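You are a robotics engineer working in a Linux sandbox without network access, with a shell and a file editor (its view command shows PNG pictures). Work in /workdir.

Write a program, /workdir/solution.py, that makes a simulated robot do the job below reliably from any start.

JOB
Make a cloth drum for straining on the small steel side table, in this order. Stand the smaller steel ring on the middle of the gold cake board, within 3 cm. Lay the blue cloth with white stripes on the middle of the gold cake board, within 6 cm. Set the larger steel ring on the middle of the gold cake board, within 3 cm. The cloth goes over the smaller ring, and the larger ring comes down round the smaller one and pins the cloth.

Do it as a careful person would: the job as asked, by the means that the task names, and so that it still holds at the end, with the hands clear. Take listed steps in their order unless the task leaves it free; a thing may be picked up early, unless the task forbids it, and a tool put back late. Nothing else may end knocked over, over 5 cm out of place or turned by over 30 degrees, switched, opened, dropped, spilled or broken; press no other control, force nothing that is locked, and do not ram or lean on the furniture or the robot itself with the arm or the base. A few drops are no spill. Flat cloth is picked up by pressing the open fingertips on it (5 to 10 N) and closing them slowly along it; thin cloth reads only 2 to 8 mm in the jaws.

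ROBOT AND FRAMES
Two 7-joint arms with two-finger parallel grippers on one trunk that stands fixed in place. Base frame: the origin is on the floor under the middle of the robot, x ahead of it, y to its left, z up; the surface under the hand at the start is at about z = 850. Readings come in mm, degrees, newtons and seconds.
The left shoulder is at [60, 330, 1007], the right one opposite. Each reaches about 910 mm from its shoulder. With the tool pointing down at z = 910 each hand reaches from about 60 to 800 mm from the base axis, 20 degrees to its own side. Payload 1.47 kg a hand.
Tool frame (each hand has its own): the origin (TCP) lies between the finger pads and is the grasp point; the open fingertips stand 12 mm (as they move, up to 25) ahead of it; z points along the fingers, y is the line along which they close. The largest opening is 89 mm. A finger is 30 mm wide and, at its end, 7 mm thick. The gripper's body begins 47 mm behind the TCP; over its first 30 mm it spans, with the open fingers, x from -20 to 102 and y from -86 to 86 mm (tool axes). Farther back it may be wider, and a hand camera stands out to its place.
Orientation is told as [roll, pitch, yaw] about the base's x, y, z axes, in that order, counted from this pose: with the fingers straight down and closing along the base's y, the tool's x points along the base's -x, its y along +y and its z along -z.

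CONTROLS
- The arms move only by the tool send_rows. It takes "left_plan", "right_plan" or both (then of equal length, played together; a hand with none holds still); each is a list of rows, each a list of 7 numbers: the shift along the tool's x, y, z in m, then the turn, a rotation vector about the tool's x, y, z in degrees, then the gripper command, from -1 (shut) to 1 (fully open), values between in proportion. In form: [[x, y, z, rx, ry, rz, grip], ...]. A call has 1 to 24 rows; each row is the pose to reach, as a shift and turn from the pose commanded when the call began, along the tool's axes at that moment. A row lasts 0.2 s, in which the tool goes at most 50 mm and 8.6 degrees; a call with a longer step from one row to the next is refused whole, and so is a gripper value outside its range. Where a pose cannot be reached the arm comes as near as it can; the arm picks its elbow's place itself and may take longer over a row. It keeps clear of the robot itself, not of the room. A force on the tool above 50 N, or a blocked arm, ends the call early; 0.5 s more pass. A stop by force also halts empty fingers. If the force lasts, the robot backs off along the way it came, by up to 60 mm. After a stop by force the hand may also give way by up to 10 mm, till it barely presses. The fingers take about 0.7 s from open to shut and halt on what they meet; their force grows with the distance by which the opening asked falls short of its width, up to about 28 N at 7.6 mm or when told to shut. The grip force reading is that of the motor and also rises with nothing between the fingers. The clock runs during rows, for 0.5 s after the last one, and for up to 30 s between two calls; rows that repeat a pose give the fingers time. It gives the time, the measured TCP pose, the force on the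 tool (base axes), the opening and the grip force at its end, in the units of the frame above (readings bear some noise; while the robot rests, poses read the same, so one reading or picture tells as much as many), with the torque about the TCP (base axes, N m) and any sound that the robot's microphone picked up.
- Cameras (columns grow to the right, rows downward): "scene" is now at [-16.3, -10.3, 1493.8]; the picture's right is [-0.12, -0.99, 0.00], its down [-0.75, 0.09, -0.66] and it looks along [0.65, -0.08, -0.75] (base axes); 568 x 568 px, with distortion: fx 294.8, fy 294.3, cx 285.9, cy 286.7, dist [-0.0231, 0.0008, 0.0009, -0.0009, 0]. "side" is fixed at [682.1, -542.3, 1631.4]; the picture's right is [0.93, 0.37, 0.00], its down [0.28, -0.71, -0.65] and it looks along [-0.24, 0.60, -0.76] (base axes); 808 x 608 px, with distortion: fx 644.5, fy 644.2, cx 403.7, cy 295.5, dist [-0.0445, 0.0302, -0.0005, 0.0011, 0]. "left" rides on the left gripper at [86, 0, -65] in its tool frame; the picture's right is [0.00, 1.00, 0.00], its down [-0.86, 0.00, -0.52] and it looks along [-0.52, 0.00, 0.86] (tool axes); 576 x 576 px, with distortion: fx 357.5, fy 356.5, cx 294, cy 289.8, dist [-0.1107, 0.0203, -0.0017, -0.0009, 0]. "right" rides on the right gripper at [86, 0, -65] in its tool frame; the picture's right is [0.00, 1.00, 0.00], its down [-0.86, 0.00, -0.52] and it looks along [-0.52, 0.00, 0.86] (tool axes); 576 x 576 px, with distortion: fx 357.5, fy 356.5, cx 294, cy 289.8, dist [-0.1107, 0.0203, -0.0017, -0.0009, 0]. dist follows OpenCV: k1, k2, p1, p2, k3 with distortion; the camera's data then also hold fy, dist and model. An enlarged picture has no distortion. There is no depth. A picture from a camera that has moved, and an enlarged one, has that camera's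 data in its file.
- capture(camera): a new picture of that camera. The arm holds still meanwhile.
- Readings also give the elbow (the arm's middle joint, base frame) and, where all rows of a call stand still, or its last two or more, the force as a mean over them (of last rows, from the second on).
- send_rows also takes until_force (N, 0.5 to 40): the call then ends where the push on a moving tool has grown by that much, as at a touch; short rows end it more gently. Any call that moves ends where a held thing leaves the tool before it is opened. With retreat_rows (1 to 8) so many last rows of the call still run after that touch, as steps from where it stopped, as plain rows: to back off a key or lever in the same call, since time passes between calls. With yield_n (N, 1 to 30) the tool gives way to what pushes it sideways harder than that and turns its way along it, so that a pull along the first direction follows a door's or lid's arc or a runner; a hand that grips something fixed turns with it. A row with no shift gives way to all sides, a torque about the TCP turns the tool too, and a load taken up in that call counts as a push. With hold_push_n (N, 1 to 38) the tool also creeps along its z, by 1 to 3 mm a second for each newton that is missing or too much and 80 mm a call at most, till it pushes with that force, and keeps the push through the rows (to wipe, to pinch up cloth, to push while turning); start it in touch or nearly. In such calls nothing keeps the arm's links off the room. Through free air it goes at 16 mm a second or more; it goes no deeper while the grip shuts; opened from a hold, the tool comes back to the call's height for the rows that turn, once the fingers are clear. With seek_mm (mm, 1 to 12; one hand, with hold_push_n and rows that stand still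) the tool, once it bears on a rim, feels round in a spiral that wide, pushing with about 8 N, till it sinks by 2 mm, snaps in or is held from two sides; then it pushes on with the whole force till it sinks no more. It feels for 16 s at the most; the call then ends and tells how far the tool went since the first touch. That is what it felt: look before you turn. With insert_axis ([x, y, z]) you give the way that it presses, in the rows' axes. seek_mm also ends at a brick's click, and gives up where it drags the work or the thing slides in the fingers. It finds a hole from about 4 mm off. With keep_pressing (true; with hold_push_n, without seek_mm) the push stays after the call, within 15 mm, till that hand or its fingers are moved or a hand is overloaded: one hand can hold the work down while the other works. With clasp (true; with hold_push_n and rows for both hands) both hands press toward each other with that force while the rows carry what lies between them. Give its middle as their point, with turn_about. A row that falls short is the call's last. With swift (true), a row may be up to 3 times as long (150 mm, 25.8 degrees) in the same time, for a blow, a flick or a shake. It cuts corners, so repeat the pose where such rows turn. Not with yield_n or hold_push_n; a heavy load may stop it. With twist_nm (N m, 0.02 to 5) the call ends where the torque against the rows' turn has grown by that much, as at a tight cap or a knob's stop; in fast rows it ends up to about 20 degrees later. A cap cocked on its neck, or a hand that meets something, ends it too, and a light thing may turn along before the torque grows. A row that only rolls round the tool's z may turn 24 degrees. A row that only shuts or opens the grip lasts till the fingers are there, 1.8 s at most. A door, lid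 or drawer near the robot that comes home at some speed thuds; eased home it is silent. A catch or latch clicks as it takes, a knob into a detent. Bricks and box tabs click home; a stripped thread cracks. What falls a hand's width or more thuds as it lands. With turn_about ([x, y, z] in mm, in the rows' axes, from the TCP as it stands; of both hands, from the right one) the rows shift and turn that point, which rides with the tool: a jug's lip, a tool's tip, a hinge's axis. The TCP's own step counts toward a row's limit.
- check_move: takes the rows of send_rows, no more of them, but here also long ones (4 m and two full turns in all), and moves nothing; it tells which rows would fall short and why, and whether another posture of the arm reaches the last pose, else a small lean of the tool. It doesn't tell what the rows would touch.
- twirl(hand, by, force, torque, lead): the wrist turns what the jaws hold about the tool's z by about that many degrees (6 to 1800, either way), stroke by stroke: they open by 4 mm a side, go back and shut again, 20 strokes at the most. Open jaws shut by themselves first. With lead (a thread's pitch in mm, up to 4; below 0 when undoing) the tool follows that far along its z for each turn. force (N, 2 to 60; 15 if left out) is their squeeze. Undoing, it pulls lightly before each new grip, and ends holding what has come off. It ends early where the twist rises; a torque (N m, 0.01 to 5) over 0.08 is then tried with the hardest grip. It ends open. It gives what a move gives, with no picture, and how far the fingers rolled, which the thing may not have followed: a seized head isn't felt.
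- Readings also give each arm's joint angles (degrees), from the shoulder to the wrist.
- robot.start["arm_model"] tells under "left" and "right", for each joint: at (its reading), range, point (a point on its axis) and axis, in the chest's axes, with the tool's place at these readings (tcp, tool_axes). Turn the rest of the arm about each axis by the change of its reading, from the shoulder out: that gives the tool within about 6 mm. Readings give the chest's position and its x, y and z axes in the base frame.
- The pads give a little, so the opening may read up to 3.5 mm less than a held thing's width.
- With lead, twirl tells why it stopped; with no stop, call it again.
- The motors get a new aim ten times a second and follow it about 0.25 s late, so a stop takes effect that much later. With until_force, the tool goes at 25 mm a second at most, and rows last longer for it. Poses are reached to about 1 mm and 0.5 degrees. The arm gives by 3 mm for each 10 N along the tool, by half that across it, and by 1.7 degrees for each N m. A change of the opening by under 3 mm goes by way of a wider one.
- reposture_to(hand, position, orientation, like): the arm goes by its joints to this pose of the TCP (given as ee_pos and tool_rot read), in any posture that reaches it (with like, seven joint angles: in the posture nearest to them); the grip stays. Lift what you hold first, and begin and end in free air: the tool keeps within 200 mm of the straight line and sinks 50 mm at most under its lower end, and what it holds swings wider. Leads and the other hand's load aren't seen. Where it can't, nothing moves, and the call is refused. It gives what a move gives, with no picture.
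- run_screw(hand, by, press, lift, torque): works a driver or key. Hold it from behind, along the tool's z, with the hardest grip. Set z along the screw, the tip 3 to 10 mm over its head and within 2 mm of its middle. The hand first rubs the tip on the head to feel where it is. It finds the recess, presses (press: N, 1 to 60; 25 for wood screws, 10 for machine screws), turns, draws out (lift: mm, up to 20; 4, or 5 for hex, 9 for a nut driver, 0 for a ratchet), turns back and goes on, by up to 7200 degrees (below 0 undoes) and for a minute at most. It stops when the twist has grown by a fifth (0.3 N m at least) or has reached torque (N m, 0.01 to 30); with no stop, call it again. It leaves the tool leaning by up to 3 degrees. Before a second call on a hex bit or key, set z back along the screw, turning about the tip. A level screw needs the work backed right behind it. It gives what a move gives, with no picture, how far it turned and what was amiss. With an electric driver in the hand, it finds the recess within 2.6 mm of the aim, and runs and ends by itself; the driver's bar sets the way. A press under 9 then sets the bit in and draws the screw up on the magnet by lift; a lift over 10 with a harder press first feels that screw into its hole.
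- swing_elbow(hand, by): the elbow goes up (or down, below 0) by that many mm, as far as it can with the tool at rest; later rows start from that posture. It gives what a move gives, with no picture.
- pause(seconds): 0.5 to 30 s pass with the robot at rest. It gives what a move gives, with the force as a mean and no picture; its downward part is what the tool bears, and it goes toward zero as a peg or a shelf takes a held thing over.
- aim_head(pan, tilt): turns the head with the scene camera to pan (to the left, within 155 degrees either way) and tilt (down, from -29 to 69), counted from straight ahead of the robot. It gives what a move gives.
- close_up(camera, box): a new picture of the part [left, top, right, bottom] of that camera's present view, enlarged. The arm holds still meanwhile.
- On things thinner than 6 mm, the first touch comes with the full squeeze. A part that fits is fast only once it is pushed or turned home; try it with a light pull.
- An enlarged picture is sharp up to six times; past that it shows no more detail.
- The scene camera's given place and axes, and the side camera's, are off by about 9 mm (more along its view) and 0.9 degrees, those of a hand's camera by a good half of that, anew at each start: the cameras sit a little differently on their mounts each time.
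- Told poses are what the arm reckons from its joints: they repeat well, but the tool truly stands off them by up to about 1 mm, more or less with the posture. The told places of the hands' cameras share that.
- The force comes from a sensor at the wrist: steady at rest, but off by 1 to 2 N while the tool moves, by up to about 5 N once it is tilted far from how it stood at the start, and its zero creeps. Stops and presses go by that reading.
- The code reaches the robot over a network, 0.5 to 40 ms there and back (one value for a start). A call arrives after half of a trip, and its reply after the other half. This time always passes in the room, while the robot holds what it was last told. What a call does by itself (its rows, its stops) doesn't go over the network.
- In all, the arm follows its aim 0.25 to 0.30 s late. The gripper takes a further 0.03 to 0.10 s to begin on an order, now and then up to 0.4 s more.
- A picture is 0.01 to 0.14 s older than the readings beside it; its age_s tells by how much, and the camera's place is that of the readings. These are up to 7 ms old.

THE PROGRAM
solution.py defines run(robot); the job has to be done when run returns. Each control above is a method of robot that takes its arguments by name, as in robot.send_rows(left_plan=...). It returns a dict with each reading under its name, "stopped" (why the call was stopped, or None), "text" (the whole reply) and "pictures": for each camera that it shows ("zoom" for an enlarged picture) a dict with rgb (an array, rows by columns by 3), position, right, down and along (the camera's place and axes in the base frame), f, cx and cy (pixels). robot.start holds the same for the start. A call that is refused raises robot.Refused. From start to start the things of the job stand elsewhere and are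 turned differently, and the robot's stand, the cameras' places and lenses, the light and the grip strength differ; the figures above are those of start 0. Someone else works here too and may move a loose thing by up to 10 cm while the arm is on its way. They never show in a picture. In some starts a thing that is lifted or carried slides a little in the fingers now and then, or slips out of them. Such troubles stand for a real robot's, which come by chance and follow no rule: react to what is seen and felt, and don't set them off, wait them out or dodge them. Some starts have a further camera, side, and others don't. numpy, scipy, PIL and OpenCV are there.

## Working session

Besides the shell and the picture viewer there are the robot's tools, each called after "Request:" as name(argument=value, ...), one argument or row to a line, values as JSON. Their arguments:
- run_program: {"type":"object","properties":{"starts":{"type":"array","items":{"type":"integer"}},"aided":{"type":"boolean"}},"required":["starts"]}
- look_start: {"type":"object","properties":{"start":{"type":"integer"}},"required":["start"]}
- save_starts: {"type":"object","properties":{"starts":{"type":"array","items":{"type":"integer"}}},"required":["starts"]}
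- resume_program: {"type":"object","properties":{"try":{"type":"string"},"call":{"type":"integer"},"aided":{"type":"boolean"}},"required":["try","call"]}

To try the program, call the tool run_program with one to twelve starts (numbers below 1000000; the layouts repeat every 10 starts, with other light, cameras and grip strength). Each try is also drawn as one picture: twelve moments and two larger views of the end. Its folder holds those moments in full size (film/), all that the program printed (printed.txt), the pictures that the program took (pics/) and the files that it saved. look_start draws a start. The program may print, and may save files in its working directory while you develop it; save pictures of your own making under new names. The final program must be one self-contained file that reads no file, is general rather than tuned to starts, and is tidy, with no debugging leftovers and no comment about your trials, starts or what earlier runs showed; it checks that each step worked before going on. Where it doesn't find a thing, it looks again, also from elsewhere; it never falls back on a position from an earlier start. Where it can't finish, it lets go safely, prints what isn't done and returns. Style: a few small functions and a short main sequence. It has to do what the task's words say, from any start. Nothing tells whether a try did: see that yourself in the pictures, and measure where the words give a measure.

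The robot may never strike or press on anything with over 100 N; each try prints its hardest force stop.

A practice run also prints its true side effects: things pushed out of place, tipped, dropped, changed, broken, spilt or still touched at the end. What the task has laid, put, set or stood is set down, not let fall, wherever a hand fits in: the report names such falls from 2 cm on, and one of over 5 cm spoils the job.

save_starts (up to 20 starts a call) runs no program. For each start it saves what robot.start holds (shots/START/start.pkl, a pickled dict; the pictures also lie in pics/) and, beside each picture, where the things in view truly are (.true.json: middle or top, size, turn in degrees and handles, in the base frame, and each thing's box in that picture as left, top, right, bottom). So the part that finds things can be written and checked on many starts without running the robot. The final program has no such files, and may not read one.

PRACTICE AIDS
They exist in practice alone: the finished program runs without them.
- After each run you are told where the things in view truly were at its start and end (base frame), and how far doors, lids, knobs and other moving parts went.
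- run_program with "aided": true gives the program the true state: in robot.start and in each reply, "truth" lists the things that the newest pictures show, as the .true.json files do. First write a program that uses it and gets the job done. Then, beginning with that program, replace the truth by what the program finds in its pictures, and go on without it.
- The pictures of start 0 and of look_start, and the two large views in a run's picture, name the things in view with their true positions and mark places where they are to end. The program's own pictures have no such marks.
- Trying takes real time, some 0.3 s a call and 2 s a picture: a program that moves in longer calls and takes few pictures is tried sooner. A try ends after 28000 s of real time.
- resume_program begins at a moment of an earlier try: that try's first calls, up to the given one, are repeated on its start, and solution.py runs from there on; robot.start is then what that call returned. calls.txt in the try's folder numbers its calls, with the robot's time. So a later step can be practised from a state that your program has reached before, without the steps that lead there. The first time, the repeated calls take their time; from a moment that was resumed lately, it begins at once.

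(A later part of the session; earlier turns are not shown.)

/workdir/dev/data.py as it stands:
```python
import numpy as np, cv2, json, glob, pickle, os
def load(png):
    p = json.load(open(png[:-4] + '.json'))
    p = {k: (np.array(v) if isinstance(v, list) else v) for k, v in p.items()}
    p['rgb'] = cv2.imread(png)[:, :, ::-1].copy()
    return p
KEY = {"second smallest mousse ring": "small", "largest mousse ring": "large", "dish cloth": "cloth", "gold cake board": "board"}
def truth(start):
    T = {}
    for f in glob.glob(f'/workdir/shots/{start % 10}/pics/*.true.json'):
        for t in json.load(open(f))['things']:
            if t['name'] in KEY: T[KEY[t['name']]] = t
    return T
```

View /workdir/view/m.png

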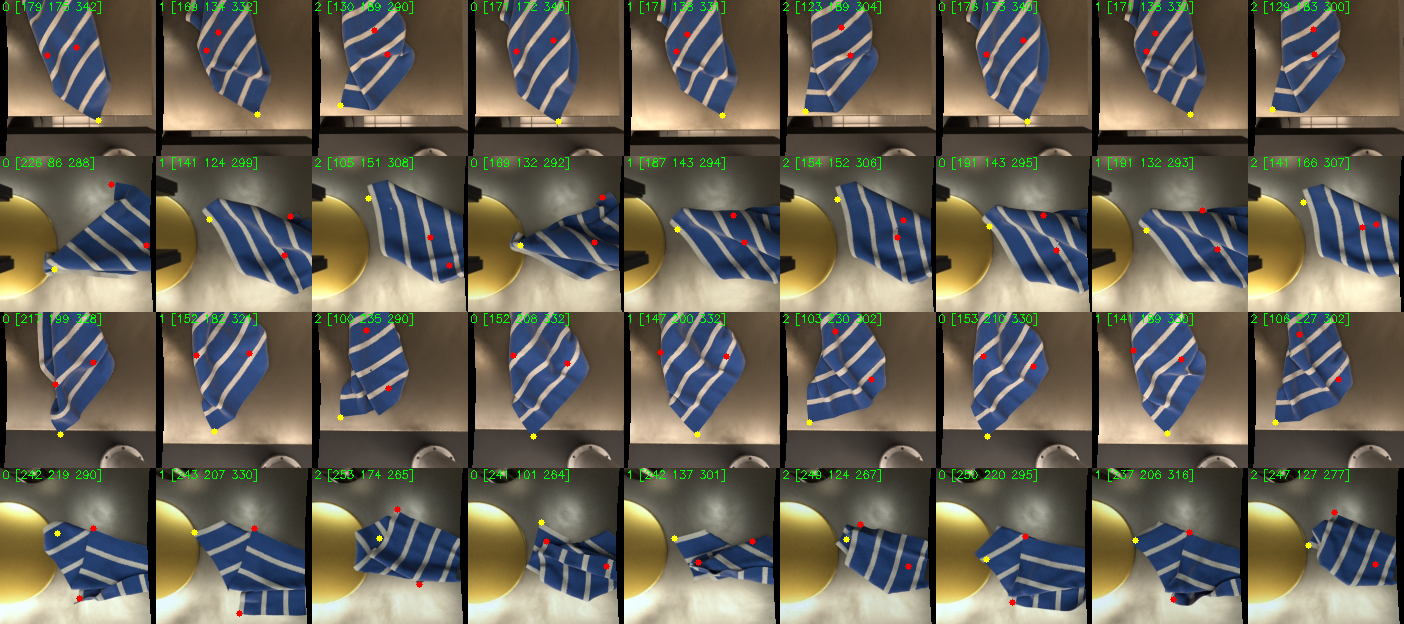

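```bash
cd /workdir/dev && wc -l main.py spy.py && cat main.py
```

```text
  580 main.py
   44 spy.py
  624 total
"""Make a cloth drum: small ring on the cake board, cloth over it, large ring down round both.

Lengths are in mm and angles in degrees, in the robot's base frame.
"""
from collections import namedtuple
from contextlib import suppress

import cv2
import numpy as np
from scipy.spatial.transform import Rotation

TABLE = 850.0
AREA_MIDDLE, AREA_HALF = np.array([600.0, -20.0]), 400.0    # the square in front of the robot that is searched
SIDES = {"left": 1, "right": -1}
SHOULDER = {hand: np.array([60.0, 330.0 * side]) for hand, side in SIDES.items()}
SHOULDER_Z, ARM_SPAN = 1007.0, 630.0
WRIST_BACK, WRIST_IN = 247.0, 76.0      # the wrist's middle from the TCP: along the tool and towards the shoulder
WIDE, FINGERTIP = 89.0, 23.0            # full opening; how far half-open fingertips stand ahead of the TCP

Round = namedtuple("Round", "name radius edges")    # edges: heights of its circular edges over the table
BOARD = Round("cake board", 115.0, (2.0,))
SMALL = Round("small ring", 60.0, (1.0, 51.0))
LARGE = Round("large ring", 90.0, (1.0, 51.0))
SEATED = Round("large ring on the cloth", 90.0, (55.0,))
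RING_GRIP_Z = TABLE + 45
CLOTH = 300.0                           # length of the cloth's sides
PINCH_BACK, PINCH_IN, PINCH_OPEN = 35.0, 18.0, 55.0     # from the edge that is lifted, from the side edge; opening
AHEAD = np.array([1.0, 0.0])


class Setback(Exception):
    """A step did not turn out as it should."""


class StartOver(Setback):
    """What lies under the cloth is not where it was put."""


# ---------------------------------------------------------------- geometry

def unit(vector):
    return vector / np.linalg.norm(vector)


def distance(a, b):
    return float(np.linalg.norm(np.subtract(a, b)))


def bearing(direction):
    return np.degrees(np.arctan2(direction[1], direction[0]))


def left_of(direction):
    return np.array([-direction[1], direction[0]])


def easy_yaw(hand, xy):
    """The yaw at which the fingers close along the arm and the wrist joint is far from its limits."""
    return bearing(xy - SHOULDER[hand]) + 90 * SIDES[hand]


def closing_yaw(hand, xy, direction):
    """The yaw that closes the fingers along a direction and suits the wrist."""
    least = easy_yaw(hand, xy) + 25 * SIDES[hand] - 90
    return least + (bearing(direction) + 90 - least) % 180


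def pose(hand, xy, z, yaw=None):
    """A tool pose that points down, leaning outward only as far as the arm's reach demands."""
    yaw = easy_yaw(hand, xy) if yaw is None else yaw
    out = xy - SHOULDER[hand]
    for lean in np.radians(np.arange(45)):
        wrist = (np.linalg.norm(out) - WRIST_BACK * np.sin(lean) - WRIST_IN * np.cos(lean),
                 z - SHOULDER_Z + WRIST_BACK * np.cos(lean) - WRIST_IN * np.sin(lean))
        if np.hypot(*wrist) < ARM_SPAN:
            break
    leaning = Rotation.from_rotvec(lean * unit(np.array([out[1], -out[0], 0.0])))
    return np.array([*xy, z]), leaning * Rotation.from_euler("yz", [180, yaw], degrees=True)


# ---------------------------------------------------------------- the robot

class Rig:
    """The robot with its latest readings, moved by poses in the base frame."""

    def __init__(self, robot):
        self.robot, self.now = robot, robot.start
        self.opening = dict.fromkeys(SIDES, WIDE)
        self.camera_shift = {hand: np.zeros(3) for hand in SIDES}       # in tool axes
        self.cloth_home = None                                          # the free place where the cloth first lay

    def call(self, control, **arguments):
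        try:
            return getattr(self.robot, control)(**arguments)
        except self.robot.Refused as refusal:
            raise Setback(f"{control} was refused: {refusal}") from refusal

    def place(self, hand):
        return np.array(self.now[hand + "_ee_pos"], float)

    def turn(self, hand):
        rot = Rotation.from_euler("xyz", self.now[hand + "_tool_rot"], degrees=True)
        return rot * Rotation.from_euler("y", 180, degrees=True)

    def holds(self, hand):
        return self.opening[hand] == 0 and self.now[hand + "_finger_gap"] > 1.5

    def send(self, plans, **options):
        """Play {hand: [(place, turn, opening), ...]}; tell whether it ran to its end."""
        for first in range(0, len(next(iter(plans.values()))), 24):
            rows = {}
            for hand, plan in plans.items():
                here, back = self.place(hand), self.turn(hand).inv()
                rows[hand + "_plan"] = [[*(back.apply(place - here) / 1000).tolist(),
                                         *(back * turn).as_rotvec(degrees=True).tolist(),
                                         float(2 * opening / WIDE - 1)]
                                        for place, turn, opening in plan[first:first + 24]]
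            self.now = self.call("send_rows", **rows, **options)
            if self.now["stopped"]:
                return False
        return True

    def glide(self, paths, step=44.0, **options):
        """Go through {hand: [pose, ...]} with a soft start and end, by at most step mm a row."""
        paths = {hand: [(self.place(hand), self.turn(hand)), *path] for hand, path in paths.items()}
        legs = np.max([[max(distance(p, q) / step, np.degrees((s * r.inv()).magnitude()) / 7.5, 0.01)
                        for (p, r), (q, s) in zip(path, path[1:])] for path in paths.values()], axis=0)
        count = int(np.ceil(legs.sum())) + 2
        pace = np.minimum(1.0, np.minimum(np.arange(count) + 1, count - np.arange(count)) / 3)
        pace = np.append(pace, [0.0]) if pace.sum() >= legs.sum() else np.insert(pace, count // 2, 1.0)
        marks = np.interp(np.cumsum(pace) / pace.sum(), np.cumsum([0, *legs]) / legs.sum(), np.arange(len(legs) + 1))
        plans = {hand: [] for hand in paths}
        for mark in marks:
            leg = min(int(mark), len(legs) - 1)
            for hand, path in paths.items():
                (p, r), (q, s), part = path[leg], path[leg + 1], mark - leg
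                turn = Rotation.from_rotvec(part * (s * r.inv()).as_rotvec()) * r
                plans[hand].append((p + part * (q - p), turn, self.opening[hand]))
        return self.send(plans, **options)

    def move(self, paths, step=44.0):
        """A glide that must arrive."""
        if not self.glide(paths, step):
            raise Setback("a move was stopped: " + self.now["stopped"])
        for hand, path in paths.items():
            if distance(self.place(hand), path[-1][0]) > 15:
                raise Setback(f"the {hand} hand fell short of its aim")

    def lower(self, hand, z, force, step=5.0):
        """Go straight down to z at most; tell whether something was met on the way."""
        goal = np.array([*self.place(hand)[:2], z]), self.turn(hand)
        return not self.glide({hand: [goal]}, step, until_force=force)

    def rise(self, hands, z):
        self.move({hand: [(np.maximum(self.place(hand), [-np.inf, -np.inf, z]), self.turn(hand))] for hand in hands}, 30)

    def grip(self, hands, opening, stages=1, **options):
        """Bring the fingers to this opening (0 shuts them hard), slowly with more stages."""
        plans = {hand: [(self.place(hand), self.turn(hand), between)
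                        for between in [*np.linspace(self.opening[hand], opening, stages + 1)[1:], opening]]
                 for hand in hands}
        self.opening.update(dict.fromkeys(hands, opening))
        self.send(plans, **options)

    def picture(self, camera):
        pic = dict(self.call("capture", camera=camera)["pictures"][camera])
        if camera in SIDES:
            pic["position"] = pic["position"] + self.turn(camera).apply(self.camera_shift[camera])
        return pic


def rest_pose(hand):
    return pose(hand, np.array([310.0, 430.0 * SIDES[hand]]), TABLE + 290, 90 * SIDES[hand])


def get_ready(rig):
    """Bring both arms to their rest, in a posture that leaves the wrists room to turn, and face the table."""
    rig.rise(SIDES, TABLE + 290)
    for hand, side in SIDES.items():
        rig.now = rig.call("reposture_to", hand=hand, position=rest_pose(hand)[0].tolist(),
                           orientation=[0, 0, 90 * side], like=[20, -35, -15, 120, -10, 90, -90])
    rig.now = rig.call("aim_head", pan=0, tilt=47)


def park(rig, hands=tuple(SIDES)):
    """Take empty hands up and back to their rest, out of the scene camera's view of the table."""
    away = [hand for hand in hands if distance(rig.place(hand), rest_pose(hand)[0]) > 20]
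    if away:
        rig.move({hand: [(np.maximum(rig.place(hand), [-np.inf, -np.inf, TABLE + 130]), rig.turn(hand)),
                         rest_pose(hand)] for hand in away})


# ---------------------------------------------------------------- seeing

def project(pic, points):
    """The pixels at which base-frame points (..., 3) show in a picture."""
    local = (np.asarray(points, float) - pic["position"]) @ np.array([pic["right"], pic["down"], pic["along"]]).T
    depth = np.maximum(local[..., 2], 1e-3)
    x, y = local[..., 0] / depth, local[..., 1] / depth
    k1, k2, p1, p2, k3 = pic.get("dist", np.zeros(5))
    r2 = np.minimum(x * x + y * y, 4.0)
    radial = 1 + r2 * (k1 + r2 * (k2 + r2 * k3))
    u = x * radial + 2 * p1 * x * y + p2 * (r2 + 2 * x * x)
    v = y * radial + 2 * p2 * x * y + p1 * (r2 + 2 * y * y)
    return np.stack([pic["f"] * u + pic["cx"], pic.get("fy", pic["f"]) * v + pic["cy"]], -1)


def plan_view(pic, z, middle, half, cell):
    """A picture redrawn on the level plane at height z: colours, which cells are in view, and their xy."""
    ticks = np.arange(-half, half + cell / 2, cell)
    xy = np.stack(np.meshgrid(middle[0] + ticks, middle[1] + ticks, indexing="ij"), -1)
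    pixels = project(pic, np.dstack([xy, np.full(xy.shape[:2], z)])).astype(np.float32)
    seen = ((pixels >= 1) & (pixels < np.array(pic["rgb"].shape[1::-1]) - 2)).all(-1)
    smooth = cv2.GaussianBlur(pic["rgb"].astype(np.float32), (0, 0), 0.7)
    return cv2.remap(smooth, pixels, None, cv2.INTER_LINEAR, borderMode=cv2.BORDER_REPLICATE), seen, xy


def circle_votes(colours, seen, radii):
    """For each radius (in cells) and each cell as a middle: the share of that circle along which an edge runs."""
    votes = np.zeros((len(radii), *seen.shape), np.float32)
    if not seen.any():
        return votes
    level = np.log(colours + 12)
    gx, gy = cv2.Sobel(level, -1, 0, 1), cv2.Sobel(level, -1, 1, 0)
    xx, yy, xy = (cv2.GaussianBlur(term.sum(-1), (0, 0), 1.2) for term in (gx * gx, gy * gy, gx * gy))
    double_angle = np.arctan2(2 * xy, xx - yy)
    strength = seen * np.hypot(xx - yy, 2 * xy) / (xx + yy + 4 * np.median((xx + yy)[seen]) + 1e-6)
    angles = np.radians(np.arange(0, 180, 4)).tolist()
    for angle in angles:
        facing = (strength * np.exp(20 * (np.cos(double_angle - 2 * angle) - 1))).astype(np.float32)
        for tally, radius in zip(votes, radii):
            for reach in (radius, -radius):
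                shift = np.float32([[1, 0, reach * np.sin(angle)], [0, 1, reach * np.cos(angle)]])
                tally += cv2.warpAffine(facing, shift, facing.shape[::-1])
    return votes / (2 * len(angles))


def find_round(pic, thing, middle, half, least):
    """The middle of a round thing within half of middle, or None if less than that share of its edges shows."""
    cell = 1.5 if half < 200 else 2.0
    radii = thing.radius / cell * np.linspace(0.96, 1.04, 5)
    score = 1.0
    for height in thing.edges:
        colours, seen, xy = plan_view(pic, TABLE + height, middle, half + thing.radius, cell)
        score = score * circle_votes(colours, seen, radii) ** (1 / len(thing.edges))
    score = score.max(0) * (np.abs(xy - middle).max(-1) <= half)
    best = np.unravel_index(score.argmax(), score.shape)
    note("find", thing.name, xy[best], float(score[best]))
    return xy[best] if score[best] > least else None


def cloth_points(pic, middle, half, z=TABLE + 1):
    """The xy of the cells (2 mm square) in the largest blue patch, with the stripes inside it filled in."""
    colours, seen, xy = plan_view(pic, z, middle, half, 2.0)
    red, green, blue = np.moveaxis(colours + 8, -1, 0)
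    mask = (seen & (blue > 1.35 * red) & (blue > 1.12 * green)).astype(np.uint8)
    mask = cv2.morphologyEx(mask, cv2.MORPH_OPEN, np.ones((3, 3), np.uint8))
    mask = cv2.morphologyEx(mask, cv2.MORPH_CLOSE, cv2.getStructuringElement(cv2.MORPH_ELLIPSE, (13, 13)))
    count, labels, stats, _ = cv2.connectedComponentsWithStats(mask)
    return xy[labels == 1 + stats[1:, cv2.CC_STAT_AREA].argmax()] if count > 1 else np.zeros((0, 2))


def overviews(rig):
    """Pictures of the table from one viewpoint after another, with the hands out of the way."""
    park(rig)
    scene = rig.picture("scene")
    for near in (-1.0, -0.25):
        pixels = project(scene, [[*(AREA_MIDDLE + AREA_HALF * np.array([x, y])), TABLE] for x in (near, 1) for y in (-1, 1)])
        box = np.clip([*pixels.min(0), *pixels.max(0)], 0, min(scene["rgb"].shape[:2]) - 1)
        yield rig.call("close_up", camera="scene", box=box.astype(int).tolist())["pictures"]["zoom"]
        park(rig)
    if "side" in rig.robot.start["pictures"]:
        yield rig.picture("side")
    for hand, side in SIDES.items():
        for x in (380.0, 560.0):
            park(rig, [other for other in SIDES if other != hand])
            xy = np.array([x, 80.0 * side])
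            rig.move({hand: [pose(hand, xy, TABLE + 320, easy_yaw(hand, xy) - 50 * side)]})
            yield rig.picture(hand)


def nearer_hand(xy):
    return min(SIDES, key=lambda hand: distance(xy, SHOULDER[hand]))


def look_at(rig, hand, thing, guess, yaw=None):
    """Hover over a round thing and measure its middle with that hand's camera; None if it isn't there."""
    if thing in (SMALL, LARGE):
        hover = pose(hand, guess - thing.radius * unit(guess - SHOULDER[hand]), TABLE + 170)
    else:
        hover = pose(hand, guess, TABLE + 210, yaw)
    rig.move({hand: [hover]})
    return find_round(rig.picture(hand), thing, guess, 130, 0.33)


def locate(rig, thing):
    """Spot a round thing from afar, then measure it from close by; the nearer hand stays over it."""
    for pic in overviews(rig):
        guess = find_round(pic, thing, AREA_MIDDLE, AREA_HALF, 0.15)
        for _ in range(3):
            if guess is None:
                break
            hand = nearer_hand(guess)
            park(rig, [other for other in SIDES if other != hand])
            found = look_at(rig, hand, thing, guess)
            if found is not None and distance(found, guess) < 45:
                return hand, found
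            guess = found
    raise Setback(f"the {thing.name} was not found")


def survey_cloth(rig):
    """The cells of the cloth from the viewpoint that first shows it, and whether it lies open."""
    for pic in overviews(rig):
        points = cloth_points(pic, AREA_MIDDLE, AREA_HALF + 50)
        if len(points) * 4 > 80 ** 2:
            note("survey", points.mean(0), len(points) * 4 / CLOTH ** 2)
            return points, len(points) * 4 > 0.78 * CLOTH ** 2
    raise Setback("the cloth was not found")


def cloth_edge(rig, points):
    """The corners {hand: xy} of the open cloth's far edge (way 1) or, if that is out of reach, its near edge (way -1)."""
    slant = np.radians((cv2.minAreaRect(points.astype(np.float32))[2] + 45) % 90 - 45)
    ahead = np.array([np.cos(slant), np.sin(slant)])
    for way in (1, -1):
        outward = {hand: way * ahead + side * left_of(ahead) for hand, side in SIDES.items()}
        guess = {hand: points[(points @ outward[hand]).argmax()] for hand in SIDES}
        if all(distance(guess[hand], SHOULDER[hand]) < 665 for hand in SIDES):
            break
    rig.move({hand: [pose(hand, guess[hand] - 10 * outward[hand], TABLE + 140, bearing(ahead) + 90 * side)]
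              for hand, side in SIDES.items()})
    corners = {}
    for hand in SIDES:
        near = cloth_points(rig.picture(hand), guess[hand], 130)
        corners[hand] = near[(near @ outward[hand]).argmax()] if len(near) * 4 > 50 ** 2 else None
        if corners[hand] is None or distance(corners[hand], guess[hand]) > 70:
            raise Setback("a corner of the cloth was not where it had been seen")
    note("corners", way, guess, corners)
    return corners, way


def cloth_tips(points):
    """The tips of a folded cloth's outline, the most like a right angle first, as (pinching spot, outward direction)."""
    tips = []
    for tip in cv2.convexHull(points.astype(np.float32))[:, 0] if len(points) else []:
        near = points[np.linalg.norm(points - tip, axis=1) < 50]
        outward = unit(tip - near.mean(0) + 1e-6)
        tips.append((abs(len(near) * 4 / (np.pi * 50 ** 2) - 0.25), tip - 42 * outward, outward))
    tips.sort(key=lambda tip: tip[0])
    note("tips", *[(round(e, 2), *np.round(s).tolist()) for e, s, _ in tips[:8]])
    return [(spot, outward) for bluntness, spot, outward in tips if bluntness < 0.13]


def view_cloth(rig, hand, middle, height):
    """The cells of the cloth as one hand's camera sees them from this height."""
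    rig.move({hand: [pose(hand, middle - [0, 35 * SIDES[hand]], TABLE + height, 90 * SIDES[hand])]})
    return cloth_points(rig.picture(hand), middle, 260)


# ---------------------------------------------------------------- handling

def take_ring(rig, hand, ring, middle):
    """Grip a ring by its nearest wall; one beyond upright reach is first slid closer."""
    out = unit(middle - SHOULDER[hand])
    wall = middle - (ring.radius - 3) * out
    place, turn = pose(hand, wall, RING_GRIP_Z)
    place = place + FINGERTIP * (np.array([0, 0, -1]) - turn.apply([0, 0, 1]))
    rig.grip([hand], 44)
    rig.move({hand: [(place + [0, 0, 45], turn)]})
    if rig.lower(hand, place[2], 6):
        raise Setback(f"a finger came down on the {ring.name}")
    if distance(wall, SHOULDER[hand]) > 660:
        rig.move({hand: [pose(hand, SHOULDER[hand] + 655 * out, RING_GRIP_Z)]}, 10)
    rig.grip([hand], 0, 2)
    if not rig.holds(hand):
        raise Setback(f"the fingers missed the {ring.name}")


def carry_ring(rig, hand, ring, target, lift):
    """Carry the held ring at this height to the target and lower it till it bears; gives how high the hand stayed."""
    wall = target - (ring.radius - 3) * unit(target - SHOULDER[hand])
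    rig.rise([hand], RING_GRIP_Z + lift)
    rig.move({hand: [pose(hand, wall, RING_GRIP_Z + lift)]}, 30)
    rig.lower(hand, RING_GRIP_Z - 5, 6, 4)
    if not rig.holds(hand):
        raise Setback(f"the {ring.name} slipped out of the fingers")
    note("bears", rig.place(hand)[2] - RING_GRIP_Z, rig.now[hand + "_finger_gap"], rig.now[hand + "_contact_force"])
    return rig.place(hand)[2] - RING_GRIP_Z


def pinch(rig, spots):
    """Press the open fingertips on the cloth at {hand: (xy, yaw)} and close them slowly along it."""
    rig.grip(spots, PINCH_OPEN)
    rig.move({hand: [pose(hand, xy, TABLE + 90, yaw)] for hand, (xy, yaw) in spots.items()}, 30)
    rig.glide({hand: [pose(hand, xy, TABLE + 38, yaw)] for hand, (xy, yaw) in spots.items()}, 5, until_force=4)
    for hand in spots:
        if rig.now[hand + "_contact_force"][2] < 3 and not rig.lower(hand, TABLE + 8, 4, 2.5):
            raise Setback("the fingertips did not reach the cloth")
    rig.grip(spots, 0, 8, hold_push_n=7)
    note("pinch", [rig.now[hand + "_finger_gap"] for hand in spots])
    if not all(map(rig.holds, spots)):
        raise Setback("a pinch missed the cloth")


def carry_cloth(rig, span, stations, step):
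    """Move both pinches, span apart, through stations (their middle, the direction ahead, height over the table)."""
    rig.move({hand: [pose(hand, middle + side * span / 2 * left_of(ahead), TABLE + height, bearing(ahead) + 90 * side)
                     for middle, ahead, height in stations] for hand, side in SIDES.items()}, step)
    if not all(map(rig.holds, SIDES)):
        raise Setback("the cloth slipped out of the fingers")


def unroll_cloth(rig, span, target, way, reach):
    """Hang the cloth from both pinches and lay it over the target, going ahead (way 1) or back till reach past it."""
    left, right = (rig.place(hand)[:2] for hand in SIDES)
    held, ahead = (left + right) / 2, -left_of(unit(left - right))
    hang = np.array([min(held[0], 400.0), held[1]])
    carry_cloth(rig, span, [(held, ahead, 70), (0.4 * held + 0.6 * hang, AHEAD, 240), (hang, AHEAD, 340)], 25)
    carry_cloth(rig, span, [(target - 145 * way * AHEAD, AHEAD, 340)], 25)
    arc = ((-135, 275), (-50, 215), (reach - 65, 140), (reach - 15, 80), (reach, 38))
    carry_cloth(rig, span, [(target + x * way * AHEAD, AHEAD, height) for x, height in arc], 18)
    rig.grip(SIDES, 40, 2)
    rig.rise(SIDES, TABLE + 130)


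def trail_cloth(rig, hand):
    """Draw the cloth that hangs from one hand out along the free place where it first lay, and keep hold of it."""
    first, last = rig.cloth_home + {"left": [[-60, -20], [80, 130]], "right": [[20, 215], [-60, -160]]}[hand]
    yaw = {"left": 90, "right": -160}[hand]
    rig.move({hand: [pose(hand, rig.place(hand)[:2], TABLE + 400, yaw), pose(hand, first, TABLE + 400, yaw)]}, 30)
    rig.move({hand: [pose(hand, first + part * (last - first), TABLE + height, yaw)
                     for part, height in ((0.25, 320), (0.7, 180), (1.0, 60))]}, 20)
    if not rig.holds(hand):
        raise Setback("the cloth slipped out of the fingers")


def let_go(rig):
    """Set down whatever is held, open the fingers and withdraw both hands."""
    for hand in sorted(SIDES, key=rig.holds):
        if rig.holds(hand) and rig.opening["right" if hand == "left" else "left"] > 0:
            if rig.place(hand)[2] > TABLE + 150:
                trail_cloth(rig, hand)
            rig.lower(hand, TABLE + 35, 4)
        if rig.opening[hand] == 0:
            rig.grip([hand], 20)
        park(rig, [hand])


# ---------------------------------------------------------------- the steps

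def true_up_cameras(rig):
    """Measure how each hand camera sits on its mount, from views of the board at opposite turns of the hand."""
    _, guess = locate(rig, BOARD)
    park(rig, ["right"])
    sights = []
    for hand, extra in (("left", 0), ("left", 120), ("right", 0)):
        if hand == "right":
            rig.move({"left": [pose("left", guess, TABLE + 210)]})
            park(rig, ["left"])
        found = look_at(rig, hand, BOARD, guess, easy_yaw(hand, guess) + extra)
        if found is None:
            raise Setback("the cake board was lost from view")
        sights.append((found, rig.turn(hand).as_matrix()[:2, :2]))
    (first, axes_first), (second, axes_second), (third, axes_third) = sights
    left = np.linalg.solve(axes_first - axes_second, second - first)
    right = np.linalg.solve(axes_third, first + axes_first @ left - third)
    note("shift", left, right)
    if max(np.linalg.norm(left), np.linalg.norm(right)) > 18:
        raise Setback("the cake board moved while it was measured")
    rig.camera_shift = {"left": np.append(left, 0.0), "right": np.append(right, 0.0)}


def stand_small_ring(rig):
    """Stand the small ring on the middle of the board; gives where it stands."""
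    _, board = locate(rig, BOARD)
    hand, ring = locate(rig, SMALL)
    if distance(ring, board) > 12:
        take_ring(rig, hand, SMALL, ring)
        carry_ring(rig, hand, SMALL, board, 62)
        rig.grip([hand], 18)
        rig.rise([hand], TABLE + 110)
        board = look_at(rig, hand, BOARD, board)
        ring = None if board is None else find_round(rig.picture(hand), SMALL, board, 60, 0.3)
        if ring is None or distance(ring, board) > 12:
            raise Setback("the small ring is not on the middle of the board")
    return ring


def open_out_cloth(rig):
    """If the cloth lies folded, trail it by one corner, pinch the next corner too and lay it flat."""
    points, lies_open = survey_cloth(rig)
    if rig.cloth_home is None:
        rig.cloth_home = points.mean(0) + [0, 25]
    if lies_open:
        return
    points = view_cloth(rig, "right", points.mean(0), 340)
    tips = [tip for tip in cloth_tips(points) if 220 < distance(tip[0], SHOULDER["right"]) < 680]
    middle = points.mean(0) if len(points) else rig.cloth_home
    spot, outward = max(tips, key=lambda tip: distance(tip[0], middle), default=(middle, AHEAD))
    pinch(rig, {"right": (spot, closing_yaw("right", spot, outward))})
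    rig.rise(["right"], TABLE + 120)
    trail_cloth(rig, "right")
    tips = [tip for tip in cloth_tips(view_cloth(rig, "left", rig.cloth_home + [0, 110], 260))
            if 185 < distance(tip[0], rig.place("right")[:2]) < 275 and distance(tip[0], SHOULDER["left"]) < 690]
    if not tips:
        raise Setback("no second corner of the folded cloth shows")
    spot, outward = tips[0]
    pinch(rig, {"left": (spot, closing_yaw("left", spot, outward))})
    unroll_cloth(rig, 236, rig.cloth_home, 1, 125)
    if not survey_cloth(rig)[1]:
        raise Setback("the cloth is still folded")


def lay_cloth(rig, drum):
    """Lift the open cloth by two corners and lay it over the small ring."""
    corners, way = cloth_edge(rig, survey_cloth(rig)[0])
    ahead = -left_of(unit(corners["left"] - corners["right"]))
    spots = {hand: corners[hand] - way * PINCH_BACK * ahead - side * PINCH_IN * left_of(ahead)
             for hand, side in SIDES.items()}
    pinch(rig, {hand: (spots[hand], bearing(ahead) + 90 * side) for hand, side in SIDES.items()})
    unroll_cloth(rig, distance(*spots.values()) - 10, drum, way, 98)
    park(rig, ["right"])
    points = view_cloth(rig, "left", drum, 340)
    covered = (np.linalg.norm(points - drum, axis=1) < LARGE.radius).sum() * 4 / (np.pi * LARGE.radius ** 2)
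    note("laid", points.mean(0) - drum, covered, len(points) * 4)
    if covered < 0.95 or distance(points.mean(0), drum) > 35:
        raise Setback("the cloth does not lie evenly over the small ring")


def set_large_ring(rig, drum):
    """Bring the large ring down round the small one, onto the cloth."""
    hand, ring = locate(rig, LARGE)
    if distance(ring, drum) > 25:
        take_ring(rig, hand, LARGE, ring)
        origin = rig.place(hand)[:2] + (LARGE.radius - 3) * unit(ring - SHOULDER[hand])
        if carry_ring(rig, hand, LARGE, drum, 88) > 38:
            carry_ring(rig, hand, LARGE, origin, 88)
            raise StartOver("the large ring met the small one")
        rig.grip([hand], 18)
        rig.rise([hand], TABLE + 110)
        ring = look_at(rig, hand, SEATED, drum)
        if ring is None or distance(ring, drum) > 25:
            raise Setback("the large ring is not down round the small one")


def persist(rig, tries, step, *arguments):
    """Do a step, beginning it anew with empty hands after each setback."""
    for tries_left in reversed(range(tries)):
        try:
            let_go(rig)
            return step(rig, *arguments)
        except Setback as trouble:
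            print(f"{step.__name__}: {trouble}")
            if not tries_left or isinstance(trouble, StartOver):
                raise


def cover_small_ring(rig):
    persist(rig, 8, open_out_cloth)
    drum = persist(rig, 5, stand_small_ring)
    lay_cloth(rig, drum)
    return drum


def run(robot):
    rig = Rig(robot)
    try:
        get_ready(rig)
        persist(rig, 4, true_up_cameras)
        for _ in range(3):
            with suppress(StartOver):
                persist(rig, 6, set_large_ring, persist(rig, 4, cover_small_ring))
                break
        else:
            raise Setback("the large ring would not go round the small one")
    except Setback as trouble:
        print(f"The drum is not finished: {trouble}")
    with suppress(Setback):
        let_go(rig)
```

```bash
cd /workdir/dev && cat spy.py rep.py reach.py laid.py; ls ../runs | tail -5
```

```text
# ---- development wrapper ----
import json as _json, traceback as _tb
_LOG = open("log.txt", "w")
def note(*a):
    def f(x):
        if isinstance(x, dict): return {k: f(v) for k, v in x.items()}
        if isinstance(x, (np.ndarray, float)): return np.round(x, 2).tolist()
        return x
    print(*map(f, a), file=_LOG, flush=True)
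class _Spy:
    def __init__(self, robot):
        self._r, self.start, self.Refused = robot, robot.start, robot.Refused
        self.T, self.n, self.hist = {}, 0, []
        self._see("start", robot.start)
    def _see(self, name, out, kw={}):
        if "left_ee_pos" in out:
            note(f"#{self.n} t={out['clock']} {name}", {k: v for k, v in kw.items() if "plan" not in k and k not in ("like", "position")} or "",
                 *[f"{h[0].upper()}{out[h+'_ee_pos']} g{out[h+'_finger_gap']} Fz{out[h+'_contact_force'][2]}" for h in SIDES if h + "_plan" in kw], "STOP " + out["stopped"][:110] if out["stopped"] else "",
                 *[l for l in out["text"].split("\n") if "sound" in l.lower()])
        for t in out.get("truth") or []:
            key = {"second smallest mousse ring": "small", "largest mousse ring": "large", "dish cloth": "cloth", "gold cake board": "board"}.get(t["name"])
            if key:
                old = self.T.get(key)
                if not old or np.linalg.norm(np.subtract(old["centre"], t["centre"])) > 2.5 or old.get("tilt") != t.get("tilt"):
                    note(f"      ~ {key} -> {t['centre']} {t.get('tilt', t.get('lies_open'))}", t.get("own_corners", ""))
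                    self.T[key] = t
        if out.get("pictures"):
            self.hist.append(dict(n=self.n, cam=list(out["pictures"]), pos=[np.array(p["position"]).tolist() for p in out["pictures"].values()], truth=dict(self.T)))
    def __getattr__(self, name):
        f = getattr(self._r, name)
        def call(*a, **kw):
            out = f(*a, **kw); self.n += 1
            self._see(name, out, kw)
            return out
        return call
_run = run
def run(robot):
    spy = _Spy(robot)
    try: _run(spy)
    except Exception as e:
        note(_tb.format_exc()); print("EXC", repr(e)[:200])
    finally: _json.dump(spy.hist, open("hist.json", "w"))
import sys, glob, re, json, numpy as np
for d in sorted(glob.glob(f"/workdir/runs/{sys.argv[1]}_*"), key=lambda d: int(d.split("start")[1])):
    L = open(d + "/log.txt").read().split("\n")
    ev = []
    for l in L:
        if l.startswith(("pinch", "laid", "bears")): ev.append(" ".join(l.split()[:3]))
        if "STOP" in l and "as was asked" not in l: ev.append("<" + " ".join(l.split()[:2]) + " " + l.split("STOP")[1][15:75] + ">")
        if "sound" in l.lower(): ev.append("SOUND")
    print(d.split("start")[1], "|", "; ".join(ev))
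import sys, glob, numpy as np, json, re, cv2
import main
from data import load
main.note=lambda *a: None
def extents(pic,c,z):
    pts=main.cloth_points(pic,c,260,z)-c
    r=np.hypot(*pts.T); a=np.degrees(np.arctan2(pts[:,1],pts[:,0]))
    far=np.array([r[np.abs((a-k+180)%360-180)<3].max(initial=0) for k in range(0,360,6)])
    return [int(np.roll(far,5-k//6)[:11].min()) for k in (0,180,90,270)]
for d in sorted(glob.glob(f'/workdir/runs/{sys.argv[1]}_*')):
    log=open(d+'/log.txt').read()
    if 'laid' not in log: continue
    c=np.array(json.loads(re.findall(r"~ small -> (\[.*?\])",log)[-1]))[:2]
    cl=np.array(json.loads(re.findall(r"~ cloth -> (\[.*?\])",log)[-1]))[:2]
    pics=sorted(glob.glob(d+'/pics/*_left.png'))
    f2=[l for l in pics if load(l)['position'][2]>1200 and int(l.split('/')[-1][:3])>20][-1]
    print(d.split('start')[1], 'way',re.findall(r"corners (-?1)",log)[-1], '+x -x +y -y', extents(load(f2),c,853), 'mid',cl-c)
import sys, glob, numpy as np, json, re, cv2
import main
from data import load
tiles=[]
for d in sys.argv[1:]:
    log=open(d+'/log.txt').read()
    c=np.array(json.loads(re.findall(r"~ small -> (\[.*?\])",log)[-1]))[:2]
    pics=sorted(glob.glob(d+'/pics/*_left.png'))
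    f2=[l for l in pics if load(l)['position'][2]>1200 and int(l.split('/')[-1][:3])>20][-1]
    col,seen,xy=main.plan_view(load(f2),855,c,180,1.3)
    im=np.ascontiguousarray(col[::-1,::-1,::-1].clip(0,255).astype(np.uint8)); n=im.shape[0]//2
    cv2.circle(im,(n,n),int(90/1.3),(0,255,0),1); cv2.putText(im,d.split('/')[-1],(2,14),0,0.5,(0,255,0))
    tiles.append(im)
while len(tiles)%4: tiles.append(tiles[0]*0)
cv2.imwrite('/workdir/view/m.png',np.vstack([np.hstack(tiles[i:i+4]) for i in range(0,len(tiles),4)]))
014_start49
015_start0
015_start1
015_start5
015_start9
```

```bash
cd /workdir/dev && cat main.py spy.py > ../solution.py && python -c "import ast;ast.parse(open('../solution.py').read())" && echo ok
```

```text
ok
```

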